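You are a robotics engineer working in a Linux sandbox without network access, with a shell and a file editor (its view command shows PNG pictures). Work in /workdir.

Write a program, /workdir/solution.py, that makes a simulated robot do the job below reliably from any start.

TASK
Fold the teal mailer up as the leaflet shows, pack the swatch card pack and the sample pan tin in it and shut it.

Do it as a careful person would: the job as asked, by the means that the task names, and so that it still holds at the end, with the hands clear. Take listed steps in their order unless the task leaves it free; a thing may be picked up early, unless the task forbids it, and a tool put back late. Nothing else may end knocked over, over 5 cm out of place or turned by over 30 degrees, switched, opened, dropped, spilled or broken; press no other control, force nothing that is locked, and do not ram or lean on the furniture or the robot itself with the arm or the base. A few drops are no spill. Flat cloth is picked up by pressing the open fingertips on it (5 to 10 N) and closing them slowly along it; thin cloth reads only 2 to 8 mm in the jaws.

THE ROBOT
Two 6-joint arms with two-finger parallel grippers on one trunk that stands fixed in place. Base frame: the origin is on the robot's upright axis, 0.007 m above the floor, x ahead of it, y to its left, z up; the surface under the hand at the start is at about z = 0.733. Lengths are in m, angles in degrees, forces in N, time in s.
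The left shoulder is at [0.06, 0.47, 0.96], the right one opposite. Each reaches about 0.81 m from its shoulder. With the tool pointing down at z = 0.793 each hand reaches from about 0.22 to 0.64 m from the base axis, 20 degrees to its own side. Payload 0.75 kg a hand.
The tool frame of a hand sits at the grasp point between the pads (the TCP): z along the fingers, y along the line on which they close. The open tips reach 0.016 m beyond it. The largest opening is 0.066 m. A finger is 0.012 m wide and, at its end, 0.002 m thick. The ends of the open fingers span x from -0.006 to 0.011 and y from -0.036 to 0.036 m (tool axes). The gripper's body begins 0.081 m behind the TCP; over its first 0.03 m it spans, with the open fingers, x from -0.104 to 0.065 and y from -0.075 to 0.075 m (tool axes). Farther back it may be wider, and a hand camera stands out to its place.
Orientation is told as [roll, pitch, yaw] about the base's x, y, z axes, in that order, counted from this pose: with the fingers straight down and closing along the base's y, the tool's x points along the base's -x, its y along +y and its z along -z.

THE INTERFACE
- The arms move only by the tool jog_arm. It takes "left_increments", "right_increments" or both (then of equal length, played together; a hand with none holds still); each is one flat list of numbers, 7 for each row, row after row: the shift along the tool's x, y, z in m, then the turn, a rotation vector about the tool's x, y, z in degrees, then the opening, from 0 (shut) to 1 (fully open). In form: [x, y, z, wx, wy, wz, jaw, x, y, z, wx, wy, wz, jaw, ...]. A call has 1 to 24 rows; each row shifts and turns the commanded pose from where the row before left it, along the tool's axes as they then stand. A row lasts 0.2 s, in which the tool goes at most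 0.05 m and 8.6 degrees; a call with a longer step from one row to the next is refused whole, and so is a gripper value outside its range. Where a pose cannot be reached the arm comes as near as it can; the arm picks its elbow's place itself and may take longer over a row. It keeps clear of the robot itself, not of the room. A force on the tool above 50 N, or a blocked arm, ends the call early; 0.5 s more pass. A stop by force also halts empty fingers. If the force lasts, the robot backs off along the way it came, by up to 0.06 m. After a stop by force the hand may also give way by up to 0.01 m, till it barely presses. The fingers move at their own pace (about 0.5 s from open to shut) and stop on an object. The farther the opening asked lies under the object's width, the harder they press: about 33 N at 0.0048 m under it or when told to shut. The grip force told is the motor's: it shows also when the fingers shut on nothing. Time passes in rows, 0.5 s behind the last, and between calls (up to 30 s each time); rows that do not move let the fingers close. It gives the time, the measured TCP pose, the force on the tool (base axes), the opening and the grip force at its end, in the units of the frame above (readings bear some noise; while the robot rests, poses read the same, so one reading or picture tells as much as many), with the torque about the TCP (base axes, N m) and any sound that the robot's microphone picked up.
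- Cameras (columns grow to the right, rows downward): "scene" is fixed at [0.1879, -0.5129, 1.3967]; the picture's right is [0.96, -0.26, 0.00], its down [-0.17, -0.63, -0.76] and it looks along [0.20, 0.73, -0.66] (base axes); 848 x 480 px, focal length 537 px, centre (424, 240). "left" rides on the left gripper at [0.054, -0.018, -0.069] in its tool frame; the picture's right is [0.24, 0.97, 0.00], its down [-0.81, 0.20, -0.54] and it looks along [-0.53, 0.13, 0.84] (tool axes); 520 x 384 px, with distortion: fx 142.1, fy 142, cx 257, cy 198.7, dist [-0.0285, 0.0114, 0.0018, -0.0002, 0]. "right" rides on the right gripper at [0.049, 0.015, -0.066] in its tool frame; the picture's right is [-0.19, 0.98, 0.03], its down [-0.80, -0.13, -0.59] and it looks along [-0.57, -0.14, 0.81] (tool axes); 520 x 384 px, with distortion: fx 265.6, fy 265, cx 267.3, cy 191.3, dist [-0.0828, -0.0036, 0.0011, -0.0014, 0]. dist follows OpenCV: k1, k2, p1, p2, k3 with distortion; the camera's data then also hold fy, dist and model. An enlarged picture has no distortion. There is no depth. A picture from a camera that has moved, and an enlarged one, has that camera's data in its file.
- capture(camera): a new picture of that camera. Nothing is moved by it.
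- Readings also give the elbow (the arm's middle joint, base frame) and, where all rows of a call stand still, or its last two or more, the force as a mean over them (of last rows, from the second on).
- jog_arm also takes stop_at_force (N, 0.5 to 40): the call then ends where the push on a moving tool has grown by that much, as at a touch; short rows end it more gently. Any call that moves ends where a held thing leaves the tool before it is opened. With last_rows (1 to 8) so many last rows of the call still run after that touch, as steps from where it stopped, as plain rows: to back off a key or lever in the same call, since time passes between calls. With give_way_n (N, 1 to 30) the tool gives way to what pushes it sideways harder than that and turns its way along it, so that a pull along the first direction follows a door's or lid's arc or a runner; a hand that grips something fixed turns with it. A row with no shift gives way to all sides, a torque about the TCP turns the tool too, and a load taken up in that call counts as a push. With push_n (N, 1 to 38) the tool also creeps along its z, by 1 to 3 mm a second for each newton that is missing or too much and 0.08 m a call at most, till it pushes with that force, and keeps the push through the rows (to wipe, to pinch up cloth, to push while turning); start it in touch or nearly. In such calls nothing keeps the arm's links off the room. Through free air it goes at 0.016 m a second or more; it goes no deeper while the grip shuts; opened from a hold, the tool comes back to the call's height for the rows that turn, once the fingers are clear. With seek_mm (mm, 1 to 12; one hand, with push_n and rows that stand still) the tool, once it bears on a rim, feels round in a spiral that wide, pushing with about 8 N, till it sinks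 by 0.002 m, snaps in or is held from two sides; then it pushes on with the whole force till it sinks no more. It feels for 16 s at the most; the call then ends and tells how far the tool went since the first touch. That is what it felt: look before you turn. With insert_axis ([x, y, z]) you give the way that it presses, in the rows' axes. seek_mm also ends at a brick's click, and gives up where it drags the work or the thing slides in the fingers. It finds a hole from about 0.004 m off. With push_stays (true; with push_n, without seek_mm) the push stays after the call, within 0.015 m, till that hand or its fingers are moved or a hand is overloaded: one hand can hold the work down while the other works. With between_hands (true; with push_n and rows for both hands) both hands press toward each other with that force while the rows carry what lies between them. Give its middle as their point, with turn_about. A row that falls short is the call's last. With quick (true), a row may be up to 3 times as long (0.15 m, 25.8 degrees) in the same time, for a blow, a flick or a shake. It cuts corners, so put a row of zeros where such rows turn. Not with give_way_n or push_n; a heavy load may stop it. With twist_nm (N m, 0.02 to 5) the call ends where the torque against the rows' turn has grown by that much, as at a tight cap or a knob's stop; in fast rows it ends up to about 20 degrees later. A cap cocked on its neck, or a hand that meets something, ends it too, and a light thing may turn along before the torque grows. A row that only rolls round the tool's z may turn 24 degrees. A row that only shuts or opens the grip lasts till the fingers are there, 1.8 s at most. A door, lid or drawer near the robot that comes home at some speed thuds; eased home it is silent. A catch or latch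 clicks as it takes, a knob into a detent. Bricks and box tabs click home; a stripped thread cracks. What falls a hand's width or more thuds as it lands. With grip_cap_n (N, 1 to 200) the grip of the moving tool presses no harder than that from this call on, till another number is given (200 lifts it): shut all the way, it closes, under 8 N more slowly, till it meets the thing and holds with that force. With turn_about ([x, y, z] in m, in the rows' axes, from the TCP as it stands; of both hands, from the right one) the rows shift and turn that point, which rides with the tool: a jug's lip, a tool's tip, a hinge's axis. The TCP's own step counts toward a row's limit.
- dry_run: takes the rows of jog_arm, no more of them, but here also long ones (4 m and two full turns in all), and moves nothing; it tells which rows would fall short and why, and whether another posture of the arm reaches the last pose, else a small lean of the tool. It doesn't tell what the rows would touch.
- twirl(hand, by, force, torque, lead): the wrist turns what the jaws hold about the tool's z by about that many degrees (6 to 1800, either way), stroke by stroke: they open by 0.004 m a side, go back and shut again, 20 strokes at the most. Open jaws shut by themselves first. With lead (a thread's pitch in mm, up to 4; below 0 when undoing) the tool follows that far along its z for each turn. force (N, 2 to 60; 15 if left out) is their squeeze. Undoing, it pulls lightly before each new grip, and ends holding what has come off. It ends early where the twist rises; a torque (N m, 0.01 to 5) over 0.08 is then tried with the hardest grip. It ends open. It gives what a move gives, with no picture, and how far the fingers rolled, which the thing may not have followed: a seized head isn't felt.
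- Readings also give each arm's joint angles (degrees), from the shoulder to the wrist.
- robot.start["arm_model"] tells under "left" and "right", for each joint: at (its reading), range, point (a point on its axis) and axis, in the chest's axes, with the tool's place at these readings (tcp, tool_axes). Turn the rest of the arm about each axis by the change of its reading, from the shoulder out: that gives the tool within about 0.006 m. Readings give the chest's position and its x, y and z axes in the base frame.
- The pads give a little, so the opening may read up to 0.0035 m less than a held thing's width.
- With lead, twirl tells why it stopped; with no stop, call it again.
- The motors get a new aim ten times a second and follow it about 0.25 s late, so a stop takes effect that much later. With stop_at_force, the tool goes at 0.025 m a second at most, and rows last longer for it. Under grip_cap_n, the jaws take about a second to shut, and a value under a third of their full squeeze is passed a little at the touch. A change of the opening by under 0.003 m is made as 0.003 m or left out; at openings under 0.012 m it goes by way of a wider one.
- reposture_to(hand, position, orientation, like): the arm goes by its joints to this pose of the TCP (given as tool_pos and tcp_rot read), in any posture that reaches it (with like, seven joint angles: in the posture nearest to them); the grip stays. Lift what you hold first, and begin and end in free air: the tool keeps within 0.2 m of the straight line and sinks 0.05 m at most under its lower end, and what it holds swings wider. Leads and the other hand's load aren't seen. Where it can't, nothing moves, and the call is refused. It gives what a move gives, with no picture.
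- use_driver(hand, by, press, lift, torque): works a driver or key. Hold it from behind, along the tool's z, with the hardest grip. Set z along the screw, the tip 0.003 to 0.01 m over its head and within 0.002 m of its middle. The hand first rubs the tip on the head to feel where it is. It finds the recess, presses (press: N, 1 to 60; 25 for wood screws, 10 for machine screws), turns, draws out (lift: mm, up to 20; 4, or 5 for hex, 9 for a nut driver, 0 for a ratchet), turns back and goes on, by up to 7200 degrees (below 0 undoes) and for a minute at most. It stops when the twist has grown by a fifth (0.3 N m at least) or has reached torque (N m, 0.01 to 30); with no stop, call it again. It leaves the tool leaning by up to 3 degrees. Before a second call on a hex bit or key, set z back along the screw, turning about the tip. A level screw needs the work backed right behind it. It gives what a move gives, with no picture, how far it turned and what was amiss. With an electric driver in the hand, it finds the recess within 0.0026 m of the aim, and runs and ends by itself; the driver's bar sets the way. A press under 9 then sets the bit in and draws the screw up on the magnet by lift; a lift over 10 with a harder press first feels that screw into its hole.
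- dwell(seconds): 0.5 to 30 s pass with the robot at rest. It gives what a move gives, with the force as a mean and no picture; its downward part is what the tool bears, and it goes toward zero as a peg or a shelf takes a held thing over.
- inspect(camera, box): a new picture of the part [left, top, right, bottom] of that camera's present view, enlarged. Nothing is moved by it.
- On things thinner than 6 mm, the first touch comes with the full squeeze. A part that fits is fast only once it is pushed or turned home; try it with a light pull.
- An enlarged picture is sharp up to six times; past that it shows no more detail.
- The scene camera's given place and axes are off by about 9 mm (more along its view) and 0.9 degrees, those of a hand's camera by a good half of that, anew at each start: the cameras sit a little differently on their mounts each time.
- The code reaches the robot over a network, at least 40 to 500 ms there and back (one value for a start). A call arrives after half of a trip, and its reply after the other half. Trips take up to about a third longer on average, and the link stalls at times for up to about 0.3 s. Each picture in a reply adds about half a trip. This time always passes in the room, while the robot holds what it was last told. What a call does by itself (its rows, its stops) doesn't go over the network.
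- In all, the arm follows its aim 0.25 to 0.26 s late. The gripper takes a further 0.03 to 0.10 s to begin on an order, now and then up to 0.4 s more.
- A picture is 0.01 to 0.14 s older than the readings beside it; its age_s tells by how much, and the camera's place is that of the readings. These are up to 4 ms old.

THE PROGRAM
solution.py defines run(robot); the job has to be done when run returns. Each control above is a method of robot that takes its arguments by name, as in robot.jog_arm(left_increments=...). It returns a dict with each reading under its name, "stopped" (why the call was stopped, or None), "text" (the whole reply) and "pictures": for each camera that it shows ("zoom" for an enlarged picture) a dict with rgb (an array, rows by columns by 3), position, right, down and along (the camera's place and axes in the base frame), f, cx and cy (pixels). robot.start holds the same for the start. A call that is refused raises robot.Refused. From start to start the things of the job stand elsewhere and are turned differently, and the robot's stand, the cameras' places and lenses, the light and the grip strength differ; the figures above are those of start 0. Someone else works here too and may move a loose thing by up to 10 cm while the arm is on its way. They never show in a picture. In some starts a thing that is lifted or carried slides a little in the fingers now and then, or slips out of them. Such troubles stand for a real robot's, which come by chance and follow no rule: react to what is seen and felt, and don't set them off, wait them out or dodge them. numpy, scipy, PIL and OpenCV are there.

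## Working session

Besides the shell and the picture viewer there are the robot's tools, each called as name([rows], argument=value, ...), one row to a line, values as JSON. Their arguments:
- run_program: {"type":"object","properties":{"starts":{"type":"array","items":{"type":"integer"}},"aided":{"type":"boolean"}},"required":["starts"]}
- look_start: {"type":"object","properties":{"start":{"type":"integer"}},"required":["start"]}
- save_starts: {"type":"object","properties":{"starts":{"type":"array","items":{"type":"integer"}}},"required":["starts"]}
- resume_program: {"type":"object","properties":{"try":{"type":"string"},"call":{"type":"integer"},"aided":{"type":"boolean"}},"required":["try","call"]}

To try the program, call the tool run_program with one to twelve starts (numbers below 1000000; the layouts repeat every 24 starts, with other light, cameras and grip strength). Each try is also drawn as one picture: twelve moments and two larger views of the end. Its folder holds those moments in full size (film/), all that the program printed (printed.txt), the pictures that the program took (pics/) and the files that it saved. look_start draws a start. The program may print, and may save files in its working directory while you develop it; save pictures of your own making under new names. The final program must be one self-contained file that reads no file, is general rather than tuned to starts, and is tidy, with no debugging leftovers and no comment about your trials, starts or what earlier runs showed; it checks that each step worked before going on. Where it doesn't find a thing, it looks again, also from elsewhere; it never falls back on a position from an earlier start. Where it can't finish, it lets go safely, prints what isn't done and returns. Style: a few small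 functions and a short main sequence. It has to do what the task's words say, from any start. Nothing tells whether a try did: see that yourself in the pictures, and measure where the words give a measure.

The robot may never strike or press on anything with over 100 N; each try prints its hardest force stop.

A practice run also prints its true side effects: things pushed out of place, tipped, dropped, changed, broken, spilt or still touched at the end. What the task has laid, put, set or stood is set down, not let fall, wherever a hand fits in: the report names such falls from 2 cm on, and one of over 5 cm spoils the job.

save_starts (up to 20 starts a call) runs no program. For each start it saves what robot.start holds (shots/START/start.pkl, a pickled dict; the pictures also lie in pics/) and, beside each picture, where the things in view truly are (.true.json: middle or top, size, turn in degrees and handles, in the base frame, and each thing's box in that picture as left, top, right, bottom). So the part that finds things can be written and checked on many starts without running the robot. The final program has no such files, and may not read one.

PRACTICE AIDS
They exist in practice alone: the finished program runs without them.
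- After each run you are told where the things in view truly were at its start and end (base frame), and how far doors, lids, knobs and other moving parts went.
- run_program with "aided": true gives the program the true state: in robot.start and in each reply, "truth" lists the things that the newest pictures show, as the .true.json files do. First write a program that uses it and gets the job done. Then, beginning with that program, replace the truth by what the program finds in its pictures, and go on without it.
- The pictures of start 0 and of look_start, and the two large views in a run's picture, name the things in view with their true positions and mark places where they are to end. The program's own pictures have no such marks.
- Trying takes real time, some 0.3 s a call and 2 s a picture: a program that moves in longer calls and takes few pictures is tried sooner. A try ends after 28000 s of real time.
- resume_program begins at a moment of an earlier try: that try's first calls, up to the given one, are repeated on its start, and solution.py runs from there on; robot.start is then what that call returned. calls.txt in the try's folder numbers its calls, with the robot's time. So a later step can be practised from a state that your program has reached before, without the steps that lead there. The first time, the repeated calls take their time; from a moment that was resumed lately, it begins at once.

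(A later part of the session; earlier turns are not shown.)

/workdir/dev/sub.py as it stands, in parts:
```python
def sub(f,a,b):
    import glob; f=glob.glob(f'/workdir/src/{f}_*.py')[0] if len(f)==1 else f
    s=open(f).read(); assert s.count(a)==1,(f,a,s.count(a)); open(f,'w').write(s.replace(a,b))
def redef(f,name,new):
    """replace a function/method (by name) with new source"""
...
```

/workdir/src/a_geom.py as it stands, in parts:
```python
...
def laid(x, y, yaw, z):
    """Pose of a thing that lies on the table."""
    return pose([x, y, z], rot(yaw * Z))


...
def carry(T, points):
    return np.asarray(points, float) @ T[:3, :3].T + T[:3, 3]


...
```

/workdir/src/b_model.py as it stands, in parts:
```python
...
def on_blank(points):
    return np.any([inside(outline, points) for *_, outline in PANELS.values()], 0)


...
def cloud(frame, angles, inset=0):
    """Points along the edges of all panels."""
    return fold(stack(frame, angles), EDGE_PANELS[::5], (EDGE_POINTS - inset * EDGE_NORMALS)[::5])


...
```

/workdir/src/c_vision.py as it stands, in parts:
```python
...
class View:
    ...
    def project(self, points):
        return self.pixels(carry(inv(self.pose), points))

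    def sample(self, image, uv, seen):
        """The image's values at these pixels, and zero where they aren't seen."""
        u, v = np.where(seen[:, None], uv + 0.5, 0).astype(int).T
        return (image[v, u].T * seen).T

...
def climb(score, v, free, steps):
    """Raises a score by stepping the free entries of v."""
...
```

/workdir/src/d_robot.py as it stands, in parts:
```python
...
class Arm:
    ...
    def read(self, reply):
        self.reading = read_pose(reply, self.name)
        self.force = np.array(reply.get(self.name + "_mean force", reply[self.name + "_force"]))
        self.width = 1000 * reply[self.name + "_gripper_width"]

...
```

```bash
cd /workdir && cat dev/devtools.py dev/smoke.py dev/tail.py mk.sh lg dev/sub.py dev/t_search.py dev/d56.py dev/t_map.py; grep -n "def search_blank" -A22 /tmp/src_bak/c_vision.py
```

```text
import pickle, os, time, json
np.set_printoptions(precision=1,suppress=True,linewidth=200)
SHORT={'front wall':'front','back wall':'back','lid':'lid','tuck flap':'tuck'}
for _n,_s in(('right',1),('left',-1)):
    for _a,_b in(('front ear','front ear'),('back ear','back ear'),('lid wing','wing'),('outer wall','outer'),('wall top','top'),('inner wall','inner')): SHORT[_n+' '+_a]=(_b,_s)
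def nm(k): return k if isinstance(k,str) else ('R' if k[1]>0 else 'L')+{'front ear':'fe','back ear':'be'}.get(k[0],k[0][:3])
class Spy:
    def __init__(s,robot):
        s._r=robot; s.start=robot.start; s.Refused=robot.Refused; s.truth={}; s.n=0; s.t=0; s.fresh=set(); s._note(robot.start)
    def _note(s,r):
        s.t=r.get('t',s.t)
        if r.get('truth'):
            s.fresh=set()
            for t in r['truth']:
                k=t['name'].replace('teal mailer ',''); k=SHORT.get(k,k); s.truth[k]=t; s.fresh.add(k)
    def __getattr__(s,name):
        def f(**k):
            r=getattr(s._r,name)(**k); s.n+=1; s._note(r)
            if name=='jog_arm':
                x=[l for l in r['text'].split('\n') if not l.startswith(('left_','right_','chest','t:')) and 'allow' not in l]
                if x:
                    s.warned=s.__dict__.get('warned',0)+('left the tool' not in x[0])
                    if s.warned<4 and 'left the tool' not in x[0]: print('  !!',s.n,' | '.join(x).replace('approached as far as the arm can','').replace('(1 is at the shoulder)','')[:170])
            return r
        return f
    def angles(s): return ' '.join(f"{nm(k)}={t['now']:.0f}{'' if k in s.fresh else '?'}" for k,t in sorted(s.truth.items(),key=lambda a:nm(a[0])) if 'now' in t and abs(t['now'])>.5)
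    def changes(s):
        old=s.__dict__.setdefault('shown',{}); out=[]
        for k,t in sorted(s.truth.items(),key=lambda a:nm(a[0])):
            if 'now' in t and abs(t['now']-old.get(k,0))>1.2: old[k]=t['now']; out.append(f"{nm(k)}={t['now']:.0f}")
        return ' '.join(out)
    def box(s):
        t=s.truth['teal mailer']; return pose(1000*np.array(t['centre'])-1.5*Z,rot(t['yaw']*Z))
class _P(pickle.Pickler):
    def persistent_id(s,o): return o.__name__ if isinstance(o,type) and globals().get(o.__name__) is o and o.__module__==__name__ else None
class _U(pickle.Unpickler):
    def persistent_load(s,n): return globals()[n]
def dump(o,path):
    with open(path,'wb') as f: _P(f).dump(o)
def load(path): return _U(open(path,'rb')).load()
def checkpoint(name,spy,rig,**kw):
    rig.move({s:a.aim for s,a in rig.arms.items()})
    r=rig.robot; rig.robot=None
    dump((rig,spy.n,spy.truth,kw),name+'.ck'); rig.robot=r
    print('CHECKPOINT',name,'call',spy.n,'t',spy.t)
def restore(path,spy):
    rig,spy.n,truth,kw=load('/workdir/runs/'+path+'.ck'); rig.robot=spy; spy.truth={**truth,**spy.truth}
    if type(spy._r).__name__=='Mock': spy._r.mock(rig)
    st=spy.start; first=pickle.load(open('/workdir/shots/%s/start.pkl'%path.split('/')[0].split('start')[1],'rb')); spy.start=first
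    new=Rig(spy); spy.start=st
    for a,b in((rig,new),(rig.arms[1],new.arms[1]),(rig.arms[-1],new.arms[-1])):
        for k,v in b.__dict__.items(): a.__dict__.setdefault(k,v)
    return rig,kw
VERBOSE=False
class Lab:
    def __init__(s,robot,ck=None):
        s.spy=Spy(robot)
        if ck: s.rig,kw=restore(ck,s.spy); s.__dict__.update(kw)
        else: s.rig=Rig(s.spy); s.B=survey(s.rig)
        if not hasattr(s,'T2W'): s.T2W=s.B@inv(s.spy.box())
        s.job=Job(s.rig,s.B); s.sync(); s.job.locate=s.cheat
    def cheat(s,view,loose):
        if MOCK: return
        z=s.zoom([0,20,50],330); prior=(s.job.frame,dict(s.job.angles)); s.sync()
        pickle.dump(dict(n=s.spy.n,views=[(v.lens,v.pose,v.side) for v in(view,z)],prior=prior,loose=loose,true=(s.T2W@s.spy.box(),dict(s.job.angles)),tilt=s.spy.truth['teal mailer']['tilt'],
            hands={h:(a.now(),a.width) for h,a in s.rig.arms.items()}),open('looks.pkl','ab'))
    def item(s,name):
        t=s.spy.truth[name]; l,w,h=1000*np.array(t['size']); return s.T2W@pose(1000*np.array(t['centre'])-h/2*Z,rot((t['yaw']-90)*Z)),(w,l,h)
    def sync(s):
        B=s.T2W@s.spy.box(); B[2,3]=s.B[2,3]; s.job.frame=s.B=B
        s.job.angles.update({k:t['now'] for k,t in s.spy.truth.items() if 'now' in t})
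    def at(s,p,R,tip=(2.6,0,15.5)): return s.B@pose(p,R)@pose(-np.array(tip))
    def rep(s,h,tip=(2.6,0,15.5),tag=''):
        a=s.rig.arms[h]; f=lambda T:carry(inv(s.B)@T,tip); D=inv(s.B)@s.T2W@s.spy.box()
        print(s.spy.n,tag,'RL'[h<0],f(a.aim),f(a.now())-f(a.aim),'F',(a.force@s.B[:3,:3]).round().astype(int),'box',D[:3,3].round().astype(int),round(rotvec(D[:3,:3])[2]),s.spy.truth['teal mailer']['tilt'],s.spy.angles())
    def zoom(s,p,size=200): return s.rig.look_from_scene(carry(s.B,p),size)
    def ck(s,name): checkpoint(name,s.spy,s.rig,B=s.B,T2W=s.T2W)
    def trace(s,on=True):
        global TRACE
        TRACE=s if on else None
TRACE=None; TIP={1:(2.6,0,16),-1:(2.6,0,16)}
_play=Rig.play
def _traced(rig,paths,**o):
    L=TRACE; state=lambda:(L.job.frame,dict(L.job.angles)) if MOCK else (L.T2W@L.spy.box(),{k:t['now'] for k,t in L.spy.truth.items() if 'now' in t})
    if L: before=state(); hands={h:(a.aim,a.jaw) for h,a in rig.arms.items()}
    ok=None
    try: _play(rig,paths,**o)
    except Trouble as e: ok=e
    if L:
        import traceback; who=[f'{f.name}:{f.lineno}' for f in traceback.extract_stack() if callable(globals().get(f.name)) and f.name!='_traced'][-1]
        pickle.dump((f'{L.spy.n} {who}',paths,hands,before,state()),open('moves.pkl','ab'))
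        D=inv(L.B)@L.T2W@L.spy.box(); i=lambda v:' '.join(f'{x:.0f}' for x in v); out=f'{L.spy.n}'
        for h in paths:
            a=rig.arms[h]; f=lambda T:carry(inv(L.B)@T,TIP[h])
            out+=f" {'RL'[h<0]}({i(f(a.aim))}) e({i(f(a.now())-f(a.aim))}) F({i(a.force@L.B[:3,:3])}) w{a.width:.0f}"
        print(out,f"box({i(D[:3,3])} y{rotvec(D[:3,:3])[2]:.0f} t{L.spy.truth['teal mailer']['tilt']})",L.spy.changes(),*re.findall(r'heard: \w+',rig.reply['text']),file=open('log.txt','a'))
    if ok: raise ok
Rig.play=_traced
def note(*a): print('#',*a,file=open('log.txt','a'))
MOCK=False
# kinematic stand-in for the robot: catches typos, over-long rows and joint limits before a real try
import io,contextlib,sys,traceback
exec(open('solution.py').read())
class Mock:
    class Refused(Exception): pass
    def __init__(s):
        s.start=pickle.load(open('/workdir/shots/23/start.pkl','rb')); s.start['truth']=json.load(open('/workdir/shots/23/pics/000_scene.true.json'))['things']
        s.T={h:read_pose(s.start,h) for h in('left','right')}; s.w={h:.066 for h in s.T}; s.warn={}; s.n=0
    def mock(s,rig):
        s.T={a.name:a.command for a in rig.arms.values()}
    def jog_arm(s,**k):
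        r=dict(s.start); r['truth']=None; s.n+=1
        for h,sd in(('left',-1),('right',1)):
            for row in np.reshape(k.get(h+'_increments',[]),(-1,7)):
                assert norm(row[:3])<=.05 and norm(row[3:6])<=8.6,(s.n,h,row)
                s.T[h]=s.T[h]@nudge(np.r_[row[:3]*1000,row[3:6]]); s.w[h]=row[6]*.066
                q=inverse(sd,s.T[h])
                if q[1]>69 or q[2]<14 or abs(q[3])>172 or not 8<q[4]<124 or abs(q[5])>173: s.warn[s.n,h]=q.round()
            r[h+'_tool_pos']=s.T[h][:3,3]/1000; r[h+'_tcp_rot']=Rotation.from_matrix(s.T[h][:3,:3]@DOWN).as_euler('xyz',degrees=True); r[h+'_gripper_width']=s.w[h]
        return r
    def dwell(s,**k): return s.jog_arm()
    def dry_run(s,**k): return {'text':'every row is in reach'}
    def capture(s,camera): return {'pictures':s.start['pictures']}
    def inspect(s,camera,box): return {'pictures':{'zoom':s.start['pictures'][camera]}}
os.makedirs('/tmp/smoke',exist_ok=True); os.chdir('/tmp/smoke'); os.system('rm -f moves.pkl log.txt'); m=Mock()
Rig.touch=lambda s,side,goal,depth=0:(s.move({side:goal}),goal)[1]
MOCK=True; Rig.settle=lambda s,side,goal,within=0:s.move({side:goal})
_le=lift_edge
def lift_edge(*a,**k):
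    h=Job.hand; Job.hand=lambda j,s:pose(20*X)@h(j,s); _le(*a,**k); Job.hand=h
_restore=restore
def restore(path,spy):
    spy.truth={}; return _restore(path,spy)
try:
    with contextlib.redirect_stdout(io.StringIO()): run(m)
    print('smoke ok',m.n,list(m.warn.items())[:6])
except Exception: print(traceback.format_exc()[-900:])

_run=run
def run(robot):
    try: _run(robot)
    except (Trouble,robot.Refused) as e:
        import traceback; print('TROUBLE',str(e)[:70],[f'{f.name}:{f.lineno}' for f in traceback.extract_tb(e.__traceback__)[1:4]])
        if MOCK: raise
#!/bin/bash
# usage: mk.sh <<EOF (run function) EOF ; mk.sh - reuses the last one
cd /workdir; [ "$1" = "-" ] || cat > dev/last_run.py
cat src/[a-y]_*.py dev/devtools.py dev/last_run.py dev/tail.py > solution.py; python3 -m py_compile solution.py && { [ -n "$NOSMOKE" ] || python3 dev/smoke.py; }
cat $(ls -d /workdir/runs/* | tail -1)/log.txt | sed "s/-0\([ )]\)/0\1/g"
def sub(f,a,b):
    import glob; f=glob.glob(f'/workdir/src/{f}_*.py')[0] if len(f)==1 else f
    s=open(f).read(); assert s.count(a)==1,(f,a,s.count(a)); open(f,'w').write(s.replace(a,b))
def redef(f,name,new):
    """replace a function/method (by name) with new source"""
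    import glob,ast; f=glob.glob(f'/workdir/src/{f}_*.py')[0] if len(f)==1 else f
    s=open(f).read(); L=s.split('\n'); n=[x for x in ast.walk(ast.parse(s)) if isinstance(x,(ast.FunctionDef,ast.ClassDef)) and x.name==name]; assert len(n)==1,(f,name,len(n))
    a,b=n[0].lineno-1,n[0].end_lineno
    if not new:
        while b<len(L) and not L[b].strip(): b+=1
    L[a:b]=new.strip('\n').split('\n') if new else []; open(f,'w').write('\n'.join(L))
exec(open('/workdir/dev/env.py').read())
out=[]
for d in sorted(glob.glob('/workdir/shots/*'),key=lambda d:int(d.split('/')[-1])):
    st=pickle.load(open(d+'/start.pkl','rb')); t=[t for f in glob.glob(d+'/pics/*.true.json') for t in json.load(open(f))['things'] if t['name']=='teal mailer'][0]
    t0=time.time(); B=search_mailer([View(p) for p in st['pictures'].values()],{},product(range(260,570,40),range(-320,330,40),range(0,360,15)),742)
    e=place_of(inv(laid(*1000*np.array(t['centre'][:2]),t['yaw'],742))@B); out.append(f"{d.split('/')[-1]}:{norm(e[:2]):.0f}/{e[2]:.0f}")
print(*out,time.time()-t0)
exec(open('/workdir/dev/looks.py').read())
D={d.split('start')[1].split('/')[0]:pickle.load(open(d,'rb')) for d in sorted(glob.glob('/workdir/runs/056*/data.pkl'))}
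exec(open('/workdir/dev/d56.py').read())
exec(open('/workdir/dev/ortho.py').read().split("if __name__")[0].split('import sys')[1])
ims=[]
def err(I,l,its):
    if not its: return 'none'
    it=min(its,key=lambda a:norm((a.pose-I)[:2,3])); E=inv(I)@it.pose
    return f'{it.match:.2f}({E[0,3]:.1f} {E[1,3]:.1f} y{wrap(rotvec(E[:3,:3])[2],180):.0f} l{it.length-l:.1f})'
for k,d in D.items():
    V=[mkview(*a) for a in d['over']]; z=d['B'][2,3]; t=time.time(); its=find_items(V,z); t=time.time()-t
    print(k,f'{t:.1f}s',*[err(I,s[1],its)+' Z'+err(I,s[1],find_items([mkview(*a) for a in v],z)) for I,s,v in d['items']])
    cov=(panel_at(carry(inv(d['B']),TABLE_GRID))>0)|(distance_to(np.array([i.pose[:3,3] for i in its]))<45)
    top=table_top(V,z,cov); im=ortho(V,z,4,(0,900),(-760,760))
    for p in TABLE_GRID[top&(distance_to(~top)<9)]: cv2.circle(im,(int((760-p[1])/4),int((900-p[0])/4)),1,(0,0,255),-1)
    cv2.putText(im,k,(5,20),0,.7,(255,0,0),2); ims.append(cv2.resize(im,None,fx=1.5,fy=1.5))
cv2.imwrite('/workdir/view/a.png',np.vstack([np.hstack(ims[i:i+3]) for i in(0,3,6)])[...,::-1])
64:def search_blank(views, table):
65-    """Rough pose of the flat blank and how well it matches (0 to 1), by sliding its shape over the table."""
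66-    cell = 8
67-    grid = plane_grid(np.arange(-150, 1000, cell), np.arange(-850, 850, cell), table)
68-    votes = sum(v.sample(v.evidence(), *v.project(grid.reshape(-1, 3))) for v in views)
69-    votes = np.clip(votes, -1, 1).reshape(grid.shape[:2]).astype(np.float32)
70-    patch = plane_grid(*[np.arange(-36, 37) * cell] * 2, 0)
71-    shape = on_blank(patch).astype(np.float32)
72-    shape = (2 * shape - cv2.dilate(shape, np.ones((5, 5))))
73-    best = (-1, None)
74-    for yaw in range(0, 360, 3):
75-        turned = cv2.warpAffine(shape, cv2.getRotationMatrix2D((36, 36), yaw, 1), shape.shape)
76-        _, score, _, (j, i) = cv2.minMaxLoc(cv2.matchTemplate(votes, turned, cv2.TM_CCORR))
77-        if score > best[0]:
78-            best = score, pose(grid[i + 36, j + 36], rot(yaw * Z))
79-    return best[1], best[0] / abs(shape).sum()
80-
81-
82-def match_rim(view, blank, reach):
83-    """Finds the flat blank's rim (blank: its pose in the camera's frame) within reach pixels of where it should be."""
84-    turn = blank[:3, :3].T
85-    uv, across, offsets, colours, found = view.profiles(
86-        carry(blank, RIM), np.cross(Z, RIM_NORMALS) @ turn, RIM_NORMALS @ turn, reach + 5)
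```

```bash
cd /workdir && cat dev/env.py dev/looks.py dev/ortho.py dev/audit.py dev/region.py dev/low2.py dev/vis.py dev/vis1.py; ls runs | tail -20; ls runs/054_start23 runs/058_start0; cat dev/last_run.py
```

```text
import glob
for _f in sorted(glob.glob('/workdir/src/[a-y]_*.py'))+['/workdir/dev/devtools.py','/workdir/dev/coll.py']: exec(compile(open(_f).read(),_f,'exec'))
B0=pose([385,0,742],rot(-90*Z))
def at(p,R,tip=(2.6,0,16),B=B0): return B@pose(p,R)@pose(-np.array(tip,float))
exec(open('/workdir/dev/env.py').read())
def looks(run):
    f=open(glob.glob(f'/workdir/runs/{run}*/looks.pkl')[0],'rb'); out=[]
    while True:
        try: out.append(pickle.load(f))
        except EOFError: return out
def mkview(lens,T,side):
    v=View(lens); v.pose,v.side=T,side; return v
def sheet(ims,cols,w,path='/workdir/view/a.png'):
    h=w*3//4; out=[]
    for im in ims:
        k=min(w/im.shape[1],h/im.shape[0]); im=cv2.resize(im,None,fx=k,fy=k,interpolation=cv2.INTER_AREA); c=np.zeros((h,w,3),np.uint8); c[:im.shape[0],:im.shape[1]]=im[:h,:w]; out.append(c)
    out+=[0*c]*(-len(out)%cols); cv2.imwrite(path,np.vstack([np.hstack(out[i:i+cols]) for i in range(0,len(out),cols)])[...,::-1])
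exec(open('/workdir/dev/env.py').read())
import sys
def ortho(views,z,cell=3,xr=(50,950),yr=(-700,700)):
    g=plane_grid(np.arange(xr[1],xr[0],-cell),np.arange(yr[1],yr[0],-cell),z); P=g.reshape(-1,3)
    out=np.zeros((len(P),3)); best=np.full(len(P),-1.)
    for v in views:
        uv,seen=v.project(P); c=v.sample(v.rgb,uv,seen); d=P-v.pose[:3,3]
        q=seen*v.lens['f']*abs(d[:,2])/norm(d,axis=1)**2*np.where(c.max(1)<75,.01,1)-(~seen)
        out[q>best]=c[q>best]; best=np.maximum(q,best)
    return out.reshape(*g.shape[:2],3).astype(np.uint8)
if __name__=='__main__':
    ims=[]
    for s in map(int,sys.argv[1:]):
        st=pickle.load(open(f'/workdir/shots/{s}/start.pkl','rb')); z=[t for f in glob.glob(f'/workdir/shots/{s}/pics/*.true.json') for t in json.load(open(f))['things'] if t['name']=='teal mailer'][0]['foot_top_z'][0]*1000
        im=ortho([View(p) for p in st['pictures'].values()],z)
        px=lambda x,y:(int((700-y)/3),int((950-x)/3))
        cv2.line(im,px(170,700),px(170,-700),(255,0,0)); cv2.circle(im,px(385,0),3,(255,0,255),-1)
        for p in carry(B0,RIM): cv2.circle(im,px(*p[:2]),0,(255,0,255),-1)
        cv2.putText(im,str(s),(5,20),0,.7,(255,255,0),2); ims.append(im)
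    ims+=[0*im]*(-len(ims)%4)
    cv2.imwrite('/workdir/view/ortho.png',np.vstack([np.hstack(ims[i:i+4]) for i in range(0,len(ims),4)])[...,::-1])
# worst clearances of each call of a traced run (or of the smoke run: argument 's')
import sys; exec(open('/workdir/dev/env.py').read())
d='/tmp/smoke' if sys.argv[1:2]==['s'] else sys.argv[1] if sys.argv[1:] else sorted(glob.glob('/workdir/runs/*'))[-1]
f=open(d+'/moves.pkl','rb'); last=None
while True:
    try: n,paths,hands,(B1,A1),(B2,A2)=pickle.load(f)
    except EOFError: break
    N=max(map(len,paths.values()))
    for h,p in paths.items():
        c={}
        for k in list(range(N-1,-1,-4)):
            u=(k+1)/N; get=lambda h:paths[h][min(k,len(paths[h])-1)] if h in paths else hands[h]
            for key,v in clearances(h,*get(h),blend(B1,B2,u),{a:round(A1.get(a,0)*(1-u)+u*A2[a]) for a in A2},get(-h)).items():
                if not(key[0] in('f+','f-') and key[1]!='other' and v>-3): c[key]=min(v,c.get(key,99))
        w=worst(c,3,7); names=''.join(x for x in w if x.isalpha())
        if w and names!=last: print(n,'RL'[h<0],w)
        last=names
# feasibility of the smoke run's poses when the mailer lies elsewhere
exec(open('/workdir/dev/env.py').read())
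f=open('/tmp/smoke/moves.pkl','rb'); S=[]
while True:
    try: n,paths,hands,(B1,A1),_=pickle.load(f)
    except EOFError: break
    who=n.split()[1].split(':')[0]
    for h,p in paths.items():
        ks=[len(p)-1] if len(p)>10 and any(norm((T-W(h,ASIDE,B1))[:3,3])<1 for T,_ in p) else range(len(p)-1,-1,-4)
        S+=[(who,h,inv(B1)@p[k][0],p[k][1]) for k in ks if abs((inv(B1)@p[k][0])[0,3])<235 or who!='pack']
def sl(h,T,jaw):
    q=inverse(h,T); w=carry(T,np.vstack([_PARTS[k]+_sh(k,jaw) for k in _PARTS]))
    return min((69-q[1],'q1'),(q[2]-25,'q2'),(173-abs(q[3]),'q3'),(q[4]-8,'q4lo'),(124-q[4],'q4hi'),(173-abs(q[5]),'q5'),(np.maximum(w[:,0]-173,w[:,2]-833).min(),'plat'))
if __name__=='__main__':
  for x,y,yaw in [(385,0,-90),(340,0,-90),(360,0,-90),(410,0,-90),(385,30,-90),(385,-30,-90),(385,0,-80),(385,0,-100)]:
    B=pose([x,y,731],rot(yaw*Z)); worst_={}
    for who,h,T,jaw in S:
        k=who+'.'+'RL'[h<0]; worst_[k]=min(worst_.get(k,(99,'')),sl(h,B@T,jaw))
    print(x,y,yaw,' '.join(f'{k}:{v[1]}={v[0]:.0f}' for k,v in worst_.items() if v[0]<5))
exec(open('/workdir/dev/env.py').read())
f=open('/tmp/smoke/moves.pkl','rb')
while True:
    try: n,paths,hands,(B1,A1),_=pickle.load(f)
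    except EOFError: break
    for h,p in paths.items():
        for k,v in _SURF.items():
            P=np.vstack([carry(inv(B1)@T,v+_sh(k,jaw)) for T,jaw in p]); P=P[(P[:,2]<27)&((abs(P[:,0])>235)|(abs(P[:,1])>120))]
            if len(P): print(n,h,k,P.min(0).round(),P.max(0).round()[:2])
exec(open('/workdir/dev/looks.py').read())
import sys
def draw(v,frame,angles):
    im=np.ascontiguousarray(v.lens['rgb']).copy(); im[v.robot]//=2; P=stack(inv(v.pose)@frame,angles); pn,pt,_,_=visible_edges(P)
    k=2; im=cv2.resize(im,None,fx=k,fy=k)
    for u in v.pixels(fold(P,pn,pt))[0]: cv2.circle(im,tuple(np.clip(k*u+.5*k,-9,3000).astype(int)),2,(255,0,0),-1)
    for u in match_edges(v,P,2)[0][2]: cv2.circle(im,tuple((k*u+.5*k).astype(int)),2,(255,255,255),-1)
    return im
def test(a,which=0,show=True):
    v=mkview(*a['views'][which]); t=time.time(); F,A,q=fit_mailer(v,*prior(a,v))[:3]; D=inv(a['true'][0])@F; T=a['true'][1]
    if show: print(a['n'],'RL'[v.side<0],f"q{q:.2f} d({D[0,3]:.1f} {D[1,3]:.1f} {rotvec(D[:3,:3])[2]:.1f})",' '.join(f"{nm(k)}{'*'*(k in a['loose'])}{A[k]-T[k]:+.0f}" for k in A if abs(A[k]-T[k])>2.5),f"{time.time()-t:.0f}s"*(time.time()-t>3))
    return draw(v,F,A)

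rng=np.random.default_rng(0); KICK=0
def prior(a,v):
    F,A=a['prior']; A=dict(A); T=a['true'][1]
    if isinstance(a['loose'],dict): d=a['loose']
    else:
        lock=[(n,s) for s in(1,-1) if T['top',s]>75 for n in('outer','top','inner','front ear','back ear')]
        d={k:20 if k in a['loose'] else 1.5 if lock and k in('front','back') else 4 for k in list(PANELS)[1:] if k not in lock and (abs(A[k])>3 or k in a['loose'] or k=='lid')}
    if KICK:
        F=F@nudge(rng.uniform(-1,1,6)*[KICK,KICK,0,0,0,min(KICK/2,25)])
        for k in d: A[k]+=rng.uniform(-1,1)*d[k]*(1 if T['lid']<45 else .1)
    return F,A,d
exec(open('/workdir/dev/vis.py').read())
A=looks('053')[:7]+looks('054')
import io,contextlib
cols=[]
for KICK in(6,70):
    o=io.StringIO()
    with contextlib.redirect_stdout(o): [test(a) for a in A+[looks('053')[i] for i in(11,14)]]
    cols.append(o.getvalue().split('\n'))
for a,b in zip(*cols): print(a.strip(),'|',b[5:].strip())
048_start23
049_start23
050_start23
051_start23
053_start23
054_start23
056_start0
056_start1
056_start11
056_start13
056_start17
056_start18
056_start19
056_start2
056_start20
056_start5
056_start66
056_start9
057_start0
058_start0
runs/054_start23:
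box.ck
calls.txt
creased.ck
film
film.png
log.txt
looks.pkl
moves.pkl
packed.ck
pics
printed.txt
solution.py

runs/058_start0:
calls.txt
film
film.png
log.txt
moves.pkl
pics
printed.txt
slot.ck
solution.py
def run(robot):
    L=Lab(robot,'056_start0/cal'); rig=L.rig; job=L.job; L.trace(); s=-1; arm=rig.arms[s]
    T=max((tip([x,0,0],tool(-Z,e*X)) for x in(76.75,-76.75) for e in(1,-1)),key=lambda T:slack(s,L.B@T)); x0=T[0,3]
    loc=lambda:carry(inv(L.B)@arm.now(),[2.6,0,16])-[x0,0,0]
    rig.travel(s,parked(s),L.B@pose(40*Z)@T,0); best=[]
    for dx in(-3,-2,-1.3,-.6,0,.6,1.3,2,3):
        rig.settle(s,L.B@pose([dx,0,7])@T,.8); a=loc(); rig.move({s:[L.B@pose([dx,0,-2])@T]*2},step=2); b=loc(); print(dx,a,b,arm.force); best.append((b[2],dx)); rig.move({s:L.B@pose([dx,0,12])@T}); L.sync()
    z,dx=min(best)
    for k in range(5):
        rig.settle(s,L.B@pose([dx,0,7])@T,.6); rig.move({s:[L.B@pose([dx,0,-2])@T]*2},step=2)
        if loc()[2]<z+.7: break
        rig.move({s:L.B@pose([dx,0,12])@T})
    print('in',k,loc(),job.grip(s,14),loc()); rig.look(s,carry(L.B,[[x0+a,b,0] for a in(-15,15) for b in(-15,15)])); L.ck('slot')
    C=pose([0,45,0]); B=L.B; T=inv(B)@arm.aim
    for turn,d in((0,[0,20,1]),(15,[-20,0,0]),(-25,[0,0,0]),(10,[20,0,0])):
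        path=[pose(u*np.array(d))@B@C@pose(R=rot(u*turn*Z))@inv(C) for u in np.linspace(0,1,6)]; B=path[-1]
        rig.move({s:path@T},step=6,turn=3); L.sync(); E=inv(B@C)@L.B@C; print('err',B[:3,:3]@E[:3,3],rotvec(E[:3,:3])[2].round(1),loc(),arm.width)
```

View /workdir/start0/pics/000_scene.png

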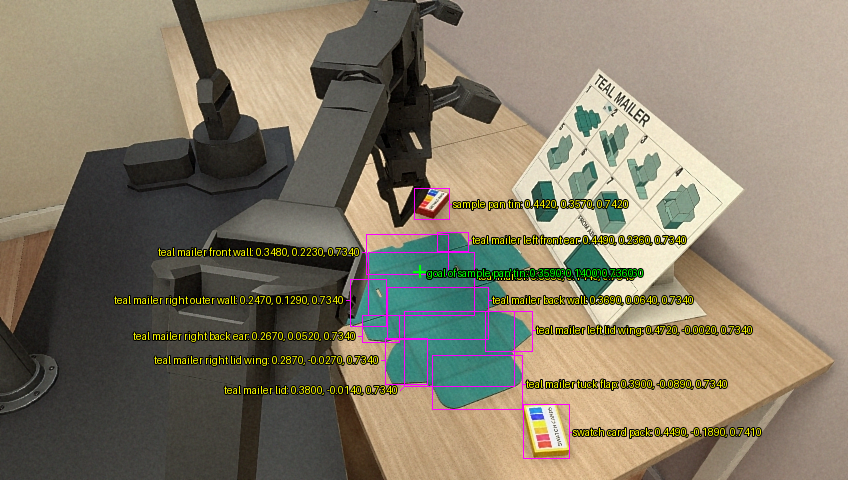

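```bash
cd /workdir && cat > /tmp/e.py <<'E'
exec(open('/workdir/dev/sub.py').read())
redef('c','search_mailer','''
def search_mailer(views, angles, guesses, table):
    """The mailer's rough pose: the one, from the best of some guesses (x, y, yaw), that is teal within and not around."""
    def score(v):
        return sum(view.sample(view.card, *view.project(carry(laid(*v, table), points))) for view in views) @ signs

    within, around = cloud(np.eye(4), angles, 12), cloud(np.eye(4), angles, -12)
    around = around[(around[:, 2] < 5) & ~on_blank(around)]
    points, signs = np.vstack([within, around]), np.r_[np.ones(len(within)), -np.ones(len(around))]
    best = sorted(guesses, key=score)[-20:]
    return laid(*max((climb(score, np.array(v, float), range(3), (16, 8, 4, 2, 1)) for v in best), key=score), table)
''')
E
python3 /tmp/e.py; python3 dev/t_search.py
```

```text
0:16/1 1:10/0 2:27/3 3:2/2 4:9/2 5:33/-4 6:15/-1 7:30/3 8:2/0 9:8/3 10:2/-1 11:21/1 12:9/-1 13:11/-0 14:4/1 15:10/1 16:19/-0 17:30/-1 18:24/5 19:34/1 20:19/1 21:18/1 22:26/-1 23:4/-1 24:24/-2 25:17/0 26:13/-1 27:9/1 29:16/-1 31:25/5 33:17/-0 34:6/-1 35:21/2 37:5/-0 39:17/-3 40:9/1 41:7/0 42:7/-3 43:19/-0 44:14/0 46:22/1 48:3/0 50:4/-1 53:7/-1 61:4/1 63:18/2 64:9/-2 66:9/-1 68:11/1 74:6/-1 1.2369771003723145
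```

```bash
cd /workdir && sed "s/-0\([ )]\)/0\1/g" runs/054_start23/log.txt | awk '$1>=228 && $1<=360' | cut -c1-150; cat runs/054_start23/printed.txt | head -20; tail -3 runs/054_start23/calls.txt | cut -c1-200
```

```text
229 L(-174 -27 60) e(-1 0 -2) F(1 2 3) w66 box(0 0 0 y0 t0) 
230 L(-174 -27 17) e(1 0 0) F(1 2 4) w66 box(0 0 0 y0 t0) 
231 L(-174 -27 10) e(1 0 0) F(0 0 6) w66 box(0 0 0 y0 t0) 
232 L(-174 -27 8) e(1 0 2) F(-1 2 10) w66 box(0 0 0 y0 t0) 
233 L(-174 -27 6) e(1 0 4) F(-4 -2 16) w66 box(0 0 0 y0 t0) 
234 L(-174 -27 8) e(1 0 2) F(4 7 -2) w66 box(0 0 0 y0 t0) 
235 L(-162 -27 8) e(-10 1 1) F(-18 -16 16) w66 box(0 0 0 y0 t0) 
236 L(-162 -27 13) e(-9 1 -4) F(-12 -4 -3) w66 box(0 0 0 y0 t0) 
237 L(-149 -27 43) e(-10 2 1) F(-16 -9 4) w66 box(1 1 1 y0 t0) Linn=27 Ltop=12
239 L(-173 -27 50) e(2 2 0) F(4 7 -3) w66 box(1 1 0 y0 t0) Linn=18 Ltop=0
241 L(-214 0 45) e(0 1 -1) F(2 2 2) w0 box(1 1 0 y0 t0) 
242 L(-213 0 5) e(1 0 -1) F(-2 -5 3) w0 box(1 1 0 y0 t0) 
244 L(-54 0 89) e(-2 0 0) F(-9 -8 2) w0 box(1 1 0 y0 t0) Lbe=90 Linn=35 Lout=90 Ltop=14
246 L(-145 0 42) e(0 -2 0) F(-3 -6 4) w0 box(1 1 0 y0 t0) Lbe=86 Linn=18 Lout=51 Ltop=1
247 L(-81 0 72) e(-1 0 1) F(-5 -7 3) w0 box(1 1 0 y0 t0) Lbe=90 Lout=90
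248 L(-68 0 53) e(1 3 7) F(-5 -6 7) w0 box(1 1 0 y0 t0) Lbe=94 Lfe=98 Linn=27 Ltop=85
250 L(-145 0 50) e(0 0 0) F(1 2 2) w0 box(1 2 0 y0 t0) Lbe=86 Lfe=91 Linn=18 Lout=46 Ltop=52
252 L(-69 -12 73) e(-1 0 -1) F(-6 -5 2) w66 box(1 2 1 y0 t0) Lbe=89 Lout=86
254 L(-75 0 17) e(2 4 12) F(-3 -5 20) w21 box(1 2 0 y0 t0) Lbe=90 Linn=65 Lout=90 Ltop=95
255 L(-79 0 17) e(2 4 10) F(4 3 3) w14 box(1 2 0 y0 t0) Linn=98 Ltop=73
256 L(-78 0 11) e(3 3 6) F(-8 -4 6) w24 box(1 2 0 y0 t0) Lfe=89 Linn=83 Lout=89 Ltop=82 back=85
257 L(-79 0 11) e(4 3 6) F(6 4 3) w24 box(1 2 0 y0 t0) 
258 L(-80 0 11) e(0 3 6) F(2 2 0) w8 box(1 2 0 y0 t0) Linn=109 Ltop=72
259 L(-80 0 11) e(0 3 6) F(3 3 0) w8 box(1 2 1 y0 t0) 
260 L(-80 0 11) e(0 3 6) F(5 5 0) w9 box(1 2 1 y0 t0) 
261 L(-80 0 7) e(0 3 10) F(-8 -7 17) w9 box(1 2 0 y0 t0) 
262 L(-80 0 3) e(0 3 14) F(-14 -13 24) w9 box(1 2 0 y0 t0) Lout=90
263 L(-80 0 -1) e(1 4 18) F(-19 -16 27) w9 box(1 2 0 y0 t0) 
264 L(-80 0 -5) e(1 6 20) F(-22 -16 29) w10 box(1 2 0 y0 t0) Linn=101 Ltop=79 front=87
265 L(-80 0 -9) e(1 8 15) F(-13 -10 21) w9 box(1 2 0 y0 t0) Linn=98 Ltop=82 back=88 heard: click
266 L(-80 0 11) e(-2 3 -3) F(8 8 -9) w9 box(-2 0 2 y1 t1) front=89
267 L(-80 0 11) e(-2 3 -3) F(0 0 0) w30 box(-2 0 2 y1 t2) 
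268 L(-80 0 81) e(0 2 2) F(-2 0 -4) w30 box(-2 0 2 y1 t2) 
270 L(-160 -35 205) e(0 1 3) F(-1 1 -5) w66 box(-2 0 2 y1 t2) 
274 L(-77 0 100) e(0 -1 0) F(-7 -5 2) w0 box(0 0 2 y0 t2) 
275 L(-77 0 68) e(0 0 0) F(2 2 4) w0 box(0 0 2 y0 t2) 
276 L(-77 0 80) e(1 -1 0) F(-1 0 -4) w0 box(0 0 1 y0 t0) Linn=85 Ltop=94 front=88
278 L(-160 -35 205) e(2 1 1) F(0 -1 -5) w66 box(0 0 1 y0 t0) 
281 R(22 -53 43) e(-1 2 0) F(7 -5 4) w2 box(-1 2 1 y1 t1) 
282 R(22 -53 43) e(-2 2 0) F(4 -4 3) w50 box(-2 2 0 y1 t0) 
283 R(22 -54 86) e(0 2 -1) F(1 -1 -5) w50 box(-2 2 0 y1 t0) 
285 R(240 -10 110) e(1 -1 -1) F(-2 3 -3) w66 box(-2 2 0 y1 t0) 
288 L(-22 -54 86) e(-1 -1 -1) F(-4 -4 3) w56 box(-2 2 0 y1 t0) 
289 L(-22 -53 43) e(1 -2 -1) F(0 2 2) w56 box(-2 2 0 y1 t0) 
290 L(-22 -53 43) e(1 -2 -1) F(1 1 3) w56 box(-2 2 0 y1 t0) 
291 L(-22 -53 43) e(0 1 0) F(2 1 2) w56 box(-2 2 0 y1 t0) 
292 L(-22 -53 43) e(-1 1 -1) F(0 0 3) w2 box(-2 1 1 y1 t0) 
293 L(-22 -53 37) e(-1 1 5) F(-6 -6 12) w2 box(-2 1 1 y1 t0) 
294 R(160 -35 205) e(-2 1 1) F(0 0 -5) w66 box(-2 1 0 y1 t0) 
297 R(174 -27 60) e(1 0 0) F(5 -6 2) w66 box(0 0 0 y0 t0) 
298 R(174 -27 17) e(-1 -1 -1) F(-1 2 4) w66 box(0 0 0 y0 t0) 
299 R(174 -27 17) e(0 2 0) F(0 2 2) w66 box(0 1 1 y0 t0) 
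300 R(174 -27 17) e(1 -1 0) F(-2 2 3) w66 box(0 1 1 y0 t0) 
301 R(174 -27 10) e(1 -1 1) F(-1 2 3) w66 box(0 1 1 y0 t0) 
302 R(174 -27 8) e(1 -1 1) F(1 -1 7) w66 box(0 1 1 y0 t0) 
303 R(174 -27 6) e(1 -1 3) F(4 0 13) w66 box(0 1 1 y0 t0) 
304 R(174 -27 7) e(1 -1 2) F(-1 4 -2) w66 box(0 1 1 y0 t0) 
305 R(162 -27 7) e(10 1 2) F(20 -12 15) w66 box(0 1 1 y0 t0) 
306 R(162 -27 12) e(9 3 -2) F(9 -2 -4) w66 box(-1 1 1 y1 t0) 
307 R(149 -27 43) e(12 3 -2) F(15 -5 1) w66 box(-1 1 1 y1 t0) Rinn=21 Rtop=13
309 R(173 -27 50) e(1 0 0) F(-5 7 -3) w66 box(-1 1 1 y1 t0) Rinn=11 Rtop=-0
311 R(214 0 45) e(0 -2 -3) F(-1 2 3) w0 box(-1 2 1 y1 t0) 
312 R(213 0 5) e(0 1 0) F(2 -4 4) w0 box(-1 2 1 y1 t0) 
314 R(54 0 89) e(0 3 5) F(5 -5 4) w0 box(-1 2 0 y1 t0) Rbe=89 Rfe=89 Rinn=38 Rout=89 Rtop=10
316 R(145 0 42) e(0 2 1) F(4 -5 3) w0 box(-1 2 1 y1 t0) Rbe=85 Rfe=86 Rinn=22 Rout=50 Rtop=1
317 R(81 0 72) e(1 2 3) F(6 -5 3) w0 box(-1 2 1 y1 t0) Rbe=89 Rfe=89 Rout=89
318 R(68 0 53) e(-1 4 9) F(6 -5 8) w0 box(-1 2 0 y1 t0) Rinn=34 Rout=90 Rtop=75
320 R(145 0 50) e(1 0 0) F(-2 1 3) w0 box(-1 2 1 y1 t0) Rbe=84 Rfe=85 Rinn=22 Rout=46 Rtop=45
322 R(69 -12 73) e(3 2 1) F(6 -6 2) w66 box(-1 2 1 y1 t0) Rbe=89 Rfe=89 Rout=83
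324 R(75 0 17) e(-3 3 10) F(-5 2 7) w20 box(-1 2 0 y1 t0) Rinn=71 Rout=90 Rtop=91
325 R(79 0 17) e(-5 3 11) F(-9 4 1) w17 box(-1 2 0 y1 t0) Rinn=84 Rtop=82
326 R(78 0 11) e(-4 3 8) F(6 -4 7) w24 box(-1 2 0 y1 t0) Rinn=75 Rout=89 Rtop=89
327 R(79 0 11) e(-5 3 7) F(-11 6 1) w25 box(-1 2 0 y1 t0) 
328 R(80 0 11) e(0 3 7) F(-5 2 -1) w9 box(0 2 0 y1 t0) Rinn=109 Rtop=71
329 R(80 0 11) e(0 3 7) F(-6 2 2) w8 box(0 2 1 y1 t0) 
330 R(80 0 11) e(0 3 7) F(-6 2 2) w9 box(0 2 1 y1 t0) 
331 R(80 0 7) e(0 3 11) F(7 -6 16) w9 box(0 2 0 y1 t0) 
332 R(80 0 3) e(-1 3 15) F(11 -10 21) w9 box(0 2 0 y1 t0) 
333 R(80 0 -1) e(-1 4 19) F(21 -17 26) w9 box(0 2 0 y1 t0) Rbe=90 Rfe=90 Rout=90
334 R(80 0 -5) e(-2 5 22) F(23 -18 28) w10 box(0 2 0 y1 t0) Rinn=102 Rtop=77
335 R(80 0 -9) e(-1 6 25) F(26 -19 32) w10 box(0 2 0 y1 t0) 
336 R(80 0 -13) e(-2 8 28) F(25 -18 32) w11 box(0 2 0 y1 t0) 
337 R(80 0 11) e(3 2 -4) F(-12 8 -11) w9 box(3 0 1 y-1 t1) Rinn=100 Rtop=80 front=90 heard: click
338 R(80 0 11) e(2 2 2) F(-9 5 -6) w30 box(3 -1 2 y-1 t1) 
339 R(80 0 81) e(0 3 2) F(2 0 -5) w30 box(3 -1 2 y-1 t1) 
341 R(160 -35 205) e(0 0 3) F(0 0 -5) w66 box(3 0 1 y-1 t1) 
345 R(77 0 100) e(1 0 1) F(8 -5 0) w0 box(0 0 1 y0 t1) 
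346 R(77 0 68) e(0 0 0) F(-2 1 3) w0 box(0 0 1 y0 t1) 
347 R(77 0 80) e(0 0 0) F(0 1 -5) w0 box(0 0 1 y0 t0) Rinn=85 Rtop=94
349 R(160 -35 205) e(-1 1 1) F(-2 2 -4) w66 box(0 0 1 y0 t0) 
352 L(-22 -53 43) e(-1 0 0) F(-1 -2 -5) w2 box(-2 -1 2 y0 t0) 
353 L(-22 -53 43) e(-1 0 2) F(-1 -2 -4) w50 box(-2 -1 0 y0 t0) 
354 L(-22 -54 86) e(0 2 0) F(-1 -2 -6) w50 box(-2 -1 0 y0 t0) 
356 L(-240 -10 110) e(-2 1 1) F(3 6 -2) w66 box(-2 -1 0 y0 t0) 
357 R(160 -35 205) e(-1 0 2) F(-3 4 -1) w66 box(-2 -1 0 y0 t0) 
360 R(162 -34 205) e(-1 0 2) F(-2 4 -1) w66 L(-238 -9 110) e(-2 1 1) F(2 5 -2) w66 box(0 0 0 y0 t0) 
solution.py:1079: SyntaxWarning: invalid escape sequence '\w'
  print(out,f"box({i(D[:3,3])} y{rotvec(D[:3,:3])[2]:.0f} t{L.spy.truth['teal mailer']['tilt']})",L.spy.changes(),*re.findall('heard: \w+',rig.reply['text']),file=open('log.txt','a'))
  !! 265 heard: click
  !! 337 heard: click
CHECKPOINT box call 360 t 1222.3
[array([-37.2,   4.7,   3.5]), array([21.8,  4.8,  4. ])]
CHECKPOINT packed call 412 t 1380.2
CHECKPOINT creased call 488 t 1659.0
515 1762.8 s jog_arm
516 1763.0 s inspect
517 1763.5 s inspect
```

```bash
cd /workdir && df -h . | tail -1; du -sh runs shots; ls runs/054_start23/pics | head -5; ls -la runs/054_start23/*.pkl; cat dev/coll.py | head -60; cat dev/poses.json | head -c 1500
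```

```text
/dev/vda        252G  3.4G   78G   5% /
1.5G	runs
174M	shots
239_zoom.json
239_zoom.png
240_zoom.json
240_zoom.png
251_zoom.json
-rw-r--r-- 1 agent agent 36484368 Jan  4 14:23 runs/054_start23/looks.pkl
-rw-r--r-- 1 agent agent   832565 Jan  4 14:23 runs/054_start23/moves.pkl
# clearance model (dev only): needs a_geom, b_model
from scipy.spatial import ConvexHull
from scipy.optimize import minimize
def _box(lo,hi): return np.array([[x,y,z] for x in(lo[0],hi[0]) for y in(lo[1],hi[1]) for z in(lo[2],hi[2])],float)
# the finger from 20 mm behind its tip on
_FING=np.array([[x,y,z] for z,xs,ys in((-4,(-9.6,11.9),(1.5,10)),(-36,(-21,18.5),(4,23)),(-53,(-27.5,27),(6,26)),(-74,(-20,20),(6,26))) for x in xs for y in ys],float)
_PARTS={'rail':_box((-20,-75,-105),(20,75,-74)),'body':_box((-40,-25,-135),(20,25,-86)),'d405':_box((-112,-22,-139),(-40,22,-94)),'cam':_box((20,-30,-100),(63,30,-73)),
 'wrist':np.array([[35*cos(a),35*sin(a),z] for a in range(0,360,45) for z in(-135,-225)]),'f+':_FING,'f-':_FING*[1,-1,1]}
_HULL={k:ConvexHull(v) for k,v in _PARTS.items()}
_EQ={k:np.unique(h.equations.round(5),axis=0) for k,h in _HULL.items()}
_SURF={k:np.unique(np.vstack([np.linspace(h.points[t[i]],h.points[t[i-1]],6) for t in h.simplices for i in range(3)]).round(1),axis=0) for k,h in _HULL.items()}
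def _sh(k,jaw): return {'f+':.5,'f-':-.5}.get(k,0)*jaw*Y
def _grid(o):
    g=np.stack(np.meshgrid(*[np.arange(a+2,b,9) for a,b in zip(o.min(0),o.max(0))]),-1).reshape(-1,2)
    g=np.vstack([g[inside(o,g)],o,rim_samples(o,5)[0][:,:2]]); return np.c_[g,np.full(len(g),1.5)]
_PP={k:_grid(v[3]) for k,v in PANELS.items()}
_NAMES=list(_PP); _CUT=np.cumsum([0]+[len(_PP[n]) for n in _NAMES])[:-1]; _CACHE={}
def _cloud(angles):
    key=tuple(sorted((nm(k),round(float(v),1)) for k,v in angles.items()))
    if key not in _CACHE:
        P=panel_poses(angles); _CACHE[key]=np.vstack([carry(P[n],_PP[n]) for n in _NAMES])
    return _CACHE[key]
def forearm(side,T):
    q=inverse(side,T); R=rot(side*q[0]*Z)@rot(q[1]*Y); e=shoulder(side)+R@UPPER_ARM
    return np.linspace(e,T[:3,3]-WRIST_TO_TCP*T[:3,2],8)
def clearances(side,T,jaw,B,angles,other=None):
    out={}; Ti=inv(T); pts=carry(Ti@B,_cloud(angles))
    if other: op=carry(Ti@other[0],np.vstack([v+_sh(k,other[1]) for k,v in _SURF.items()]))
    for k,E in _EQ.items():
        d=np.minimum.reduceat((E[:,:3]@(pts-_sh(k,jaw)).T+E[:,3:]).max(0),_CUT)-1.5
        for n,v in zip(_NAMES,d): out[k,nm(n)]=v
        w=carry(T,_SURF[k]+_sh(k,jaw)); out[k,'table']=w[:,2].min()-B[2,3]; out[k,'platform']=np.maximum(w[:,0]-173,w[:,2]-833).min()
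        if other: out[k,'other']=(E[:,:3]@(op-_sh(k,jaw)).T+E[:,3:]).max(0).min()
    out['arm','mailer']=norm(carry(Ti,forearm(side,T))[:,None]-pts[::9],axis=2).min()-35
    q=inverse(side,T)
    for n,v in(('q1',69-q[1]),('q2',q[2]-25),('q3',170-abs(q[3])),('q4lo',q[4]-8),('q4hi',124-q[4]),('q5',173-abs(q[5]))): out['joint',n]=v
    return out
def worst(c,n=3,lim=12): return ' '.join(f'{a}/{b}={v:.0f}' for (a,b),v in sorted(c.items(),key=lambda t:t[1]*wt(t[0]))[:n] if v*wt((a,b))<lim)
def wt(k): return 4 if k[0] in('f+','f-') and k[1]!='other' else 1.5 if k[0]=='joint' else 1
def margin(c): return min(v*wt(k) for k,v in c.items())
def W(s,T,B=None): return Job(None,B0 if B is None else B).world(s,T)[0]
def search(states,ranges,n=250,top=3,cap=25,seed=0):
    """states(v) -> [(side, world pose, jaw, B, angles, other)]; prints the v with the most clearance"""
    rng=np.random.default_rng(seed); lo,hi=np.array(ranges,float).T
    def f(v):
        m=np.array([min(margin(clearances(*s)),cap) for s in states(np.clip(v,lo,hi))]); return -(m.min()+.1*m.mean())
    c=sorted(rng.uniform(lo,hi,(n,len(lo))),key=f); res=[]; used=[]
    for v in c:
        if any((abs(v-u)<.25*(hi-lo)+1e-6).all() for u in used): continue
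        used.append(v); r=minimize(f,v,method='Nelder-Mead',options=dict(maxfev=40*len(v),initial_simplex=np.vstack([v,v+np.diag(.08*(hi-lo)+1e-3)])))
        v=np.clip(r.x,lo,hi); print(v.round(),f'{-r.fun/1.1:.0f}',' | '.join(worst(clearances(*s),2,20) for s in states(v)))
        if len(used)>=top: break
[[0.35830274081600827, 0.14374326072366178, -3.0068600041420668], [0.4292319879871068, -0.034373342273700806, 1.955470623208692], [0.4078966906970785, -0.10764808594829146, -3.0731783548889027], [0.46597037516733114, -0.15932676533733875, -0.17430125560589346], [0.3164726096793682, -0.022172982889934422, -1.773721456172868], [0.4179871928383093, 0.15908717977247838, -0.3712832022794579], [0.42066180224263483, 0.0020282040591219066, -2.5524405273378252], [0.36196800836084875, 0.011185590462245291, -1.6777623625288778], [0.3360989569927495, 0.08380371377253885, -1.1118546640949558], [0.31281629240450676, 0.02798063388079003, -1.862044482571462], [0.3103464449766743, -0.2008916154018557, -1.930796495256825], [0.3470377166615648, 0.007216569280246769, -0.8664497376652683], [0.4040721866107099, -0.06094104021295884, -0.5592727621727835], [0.41605950264170544, -0.054897368046659095, 2.1866267986209698], [0.342812627566042, 0.018051438574945903, -1.7982525589975356], [0.4497988247172976, 0.19962039661822653, 2.7431036676438265], [0.31483787714994416, 0.06132406019744263, -1.400405007013746], [0.45363146905410723, -0.09068175169851983, -0.06979533346929087], [0.33731016291771926, 0.0926730737261248, -1.6389275547507978], [0.33697409807548484, -0.17705372301737624, -1.6137649059628136], [0.37684718269604167, 0.05923973066419537, -1.9722177213054386], [0.3582516979958161, -0.024985452749087787, -1.6285232727390369], [0.3695096495803249, -0.11654660273010761, -2.273066442319841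], [0.369
```

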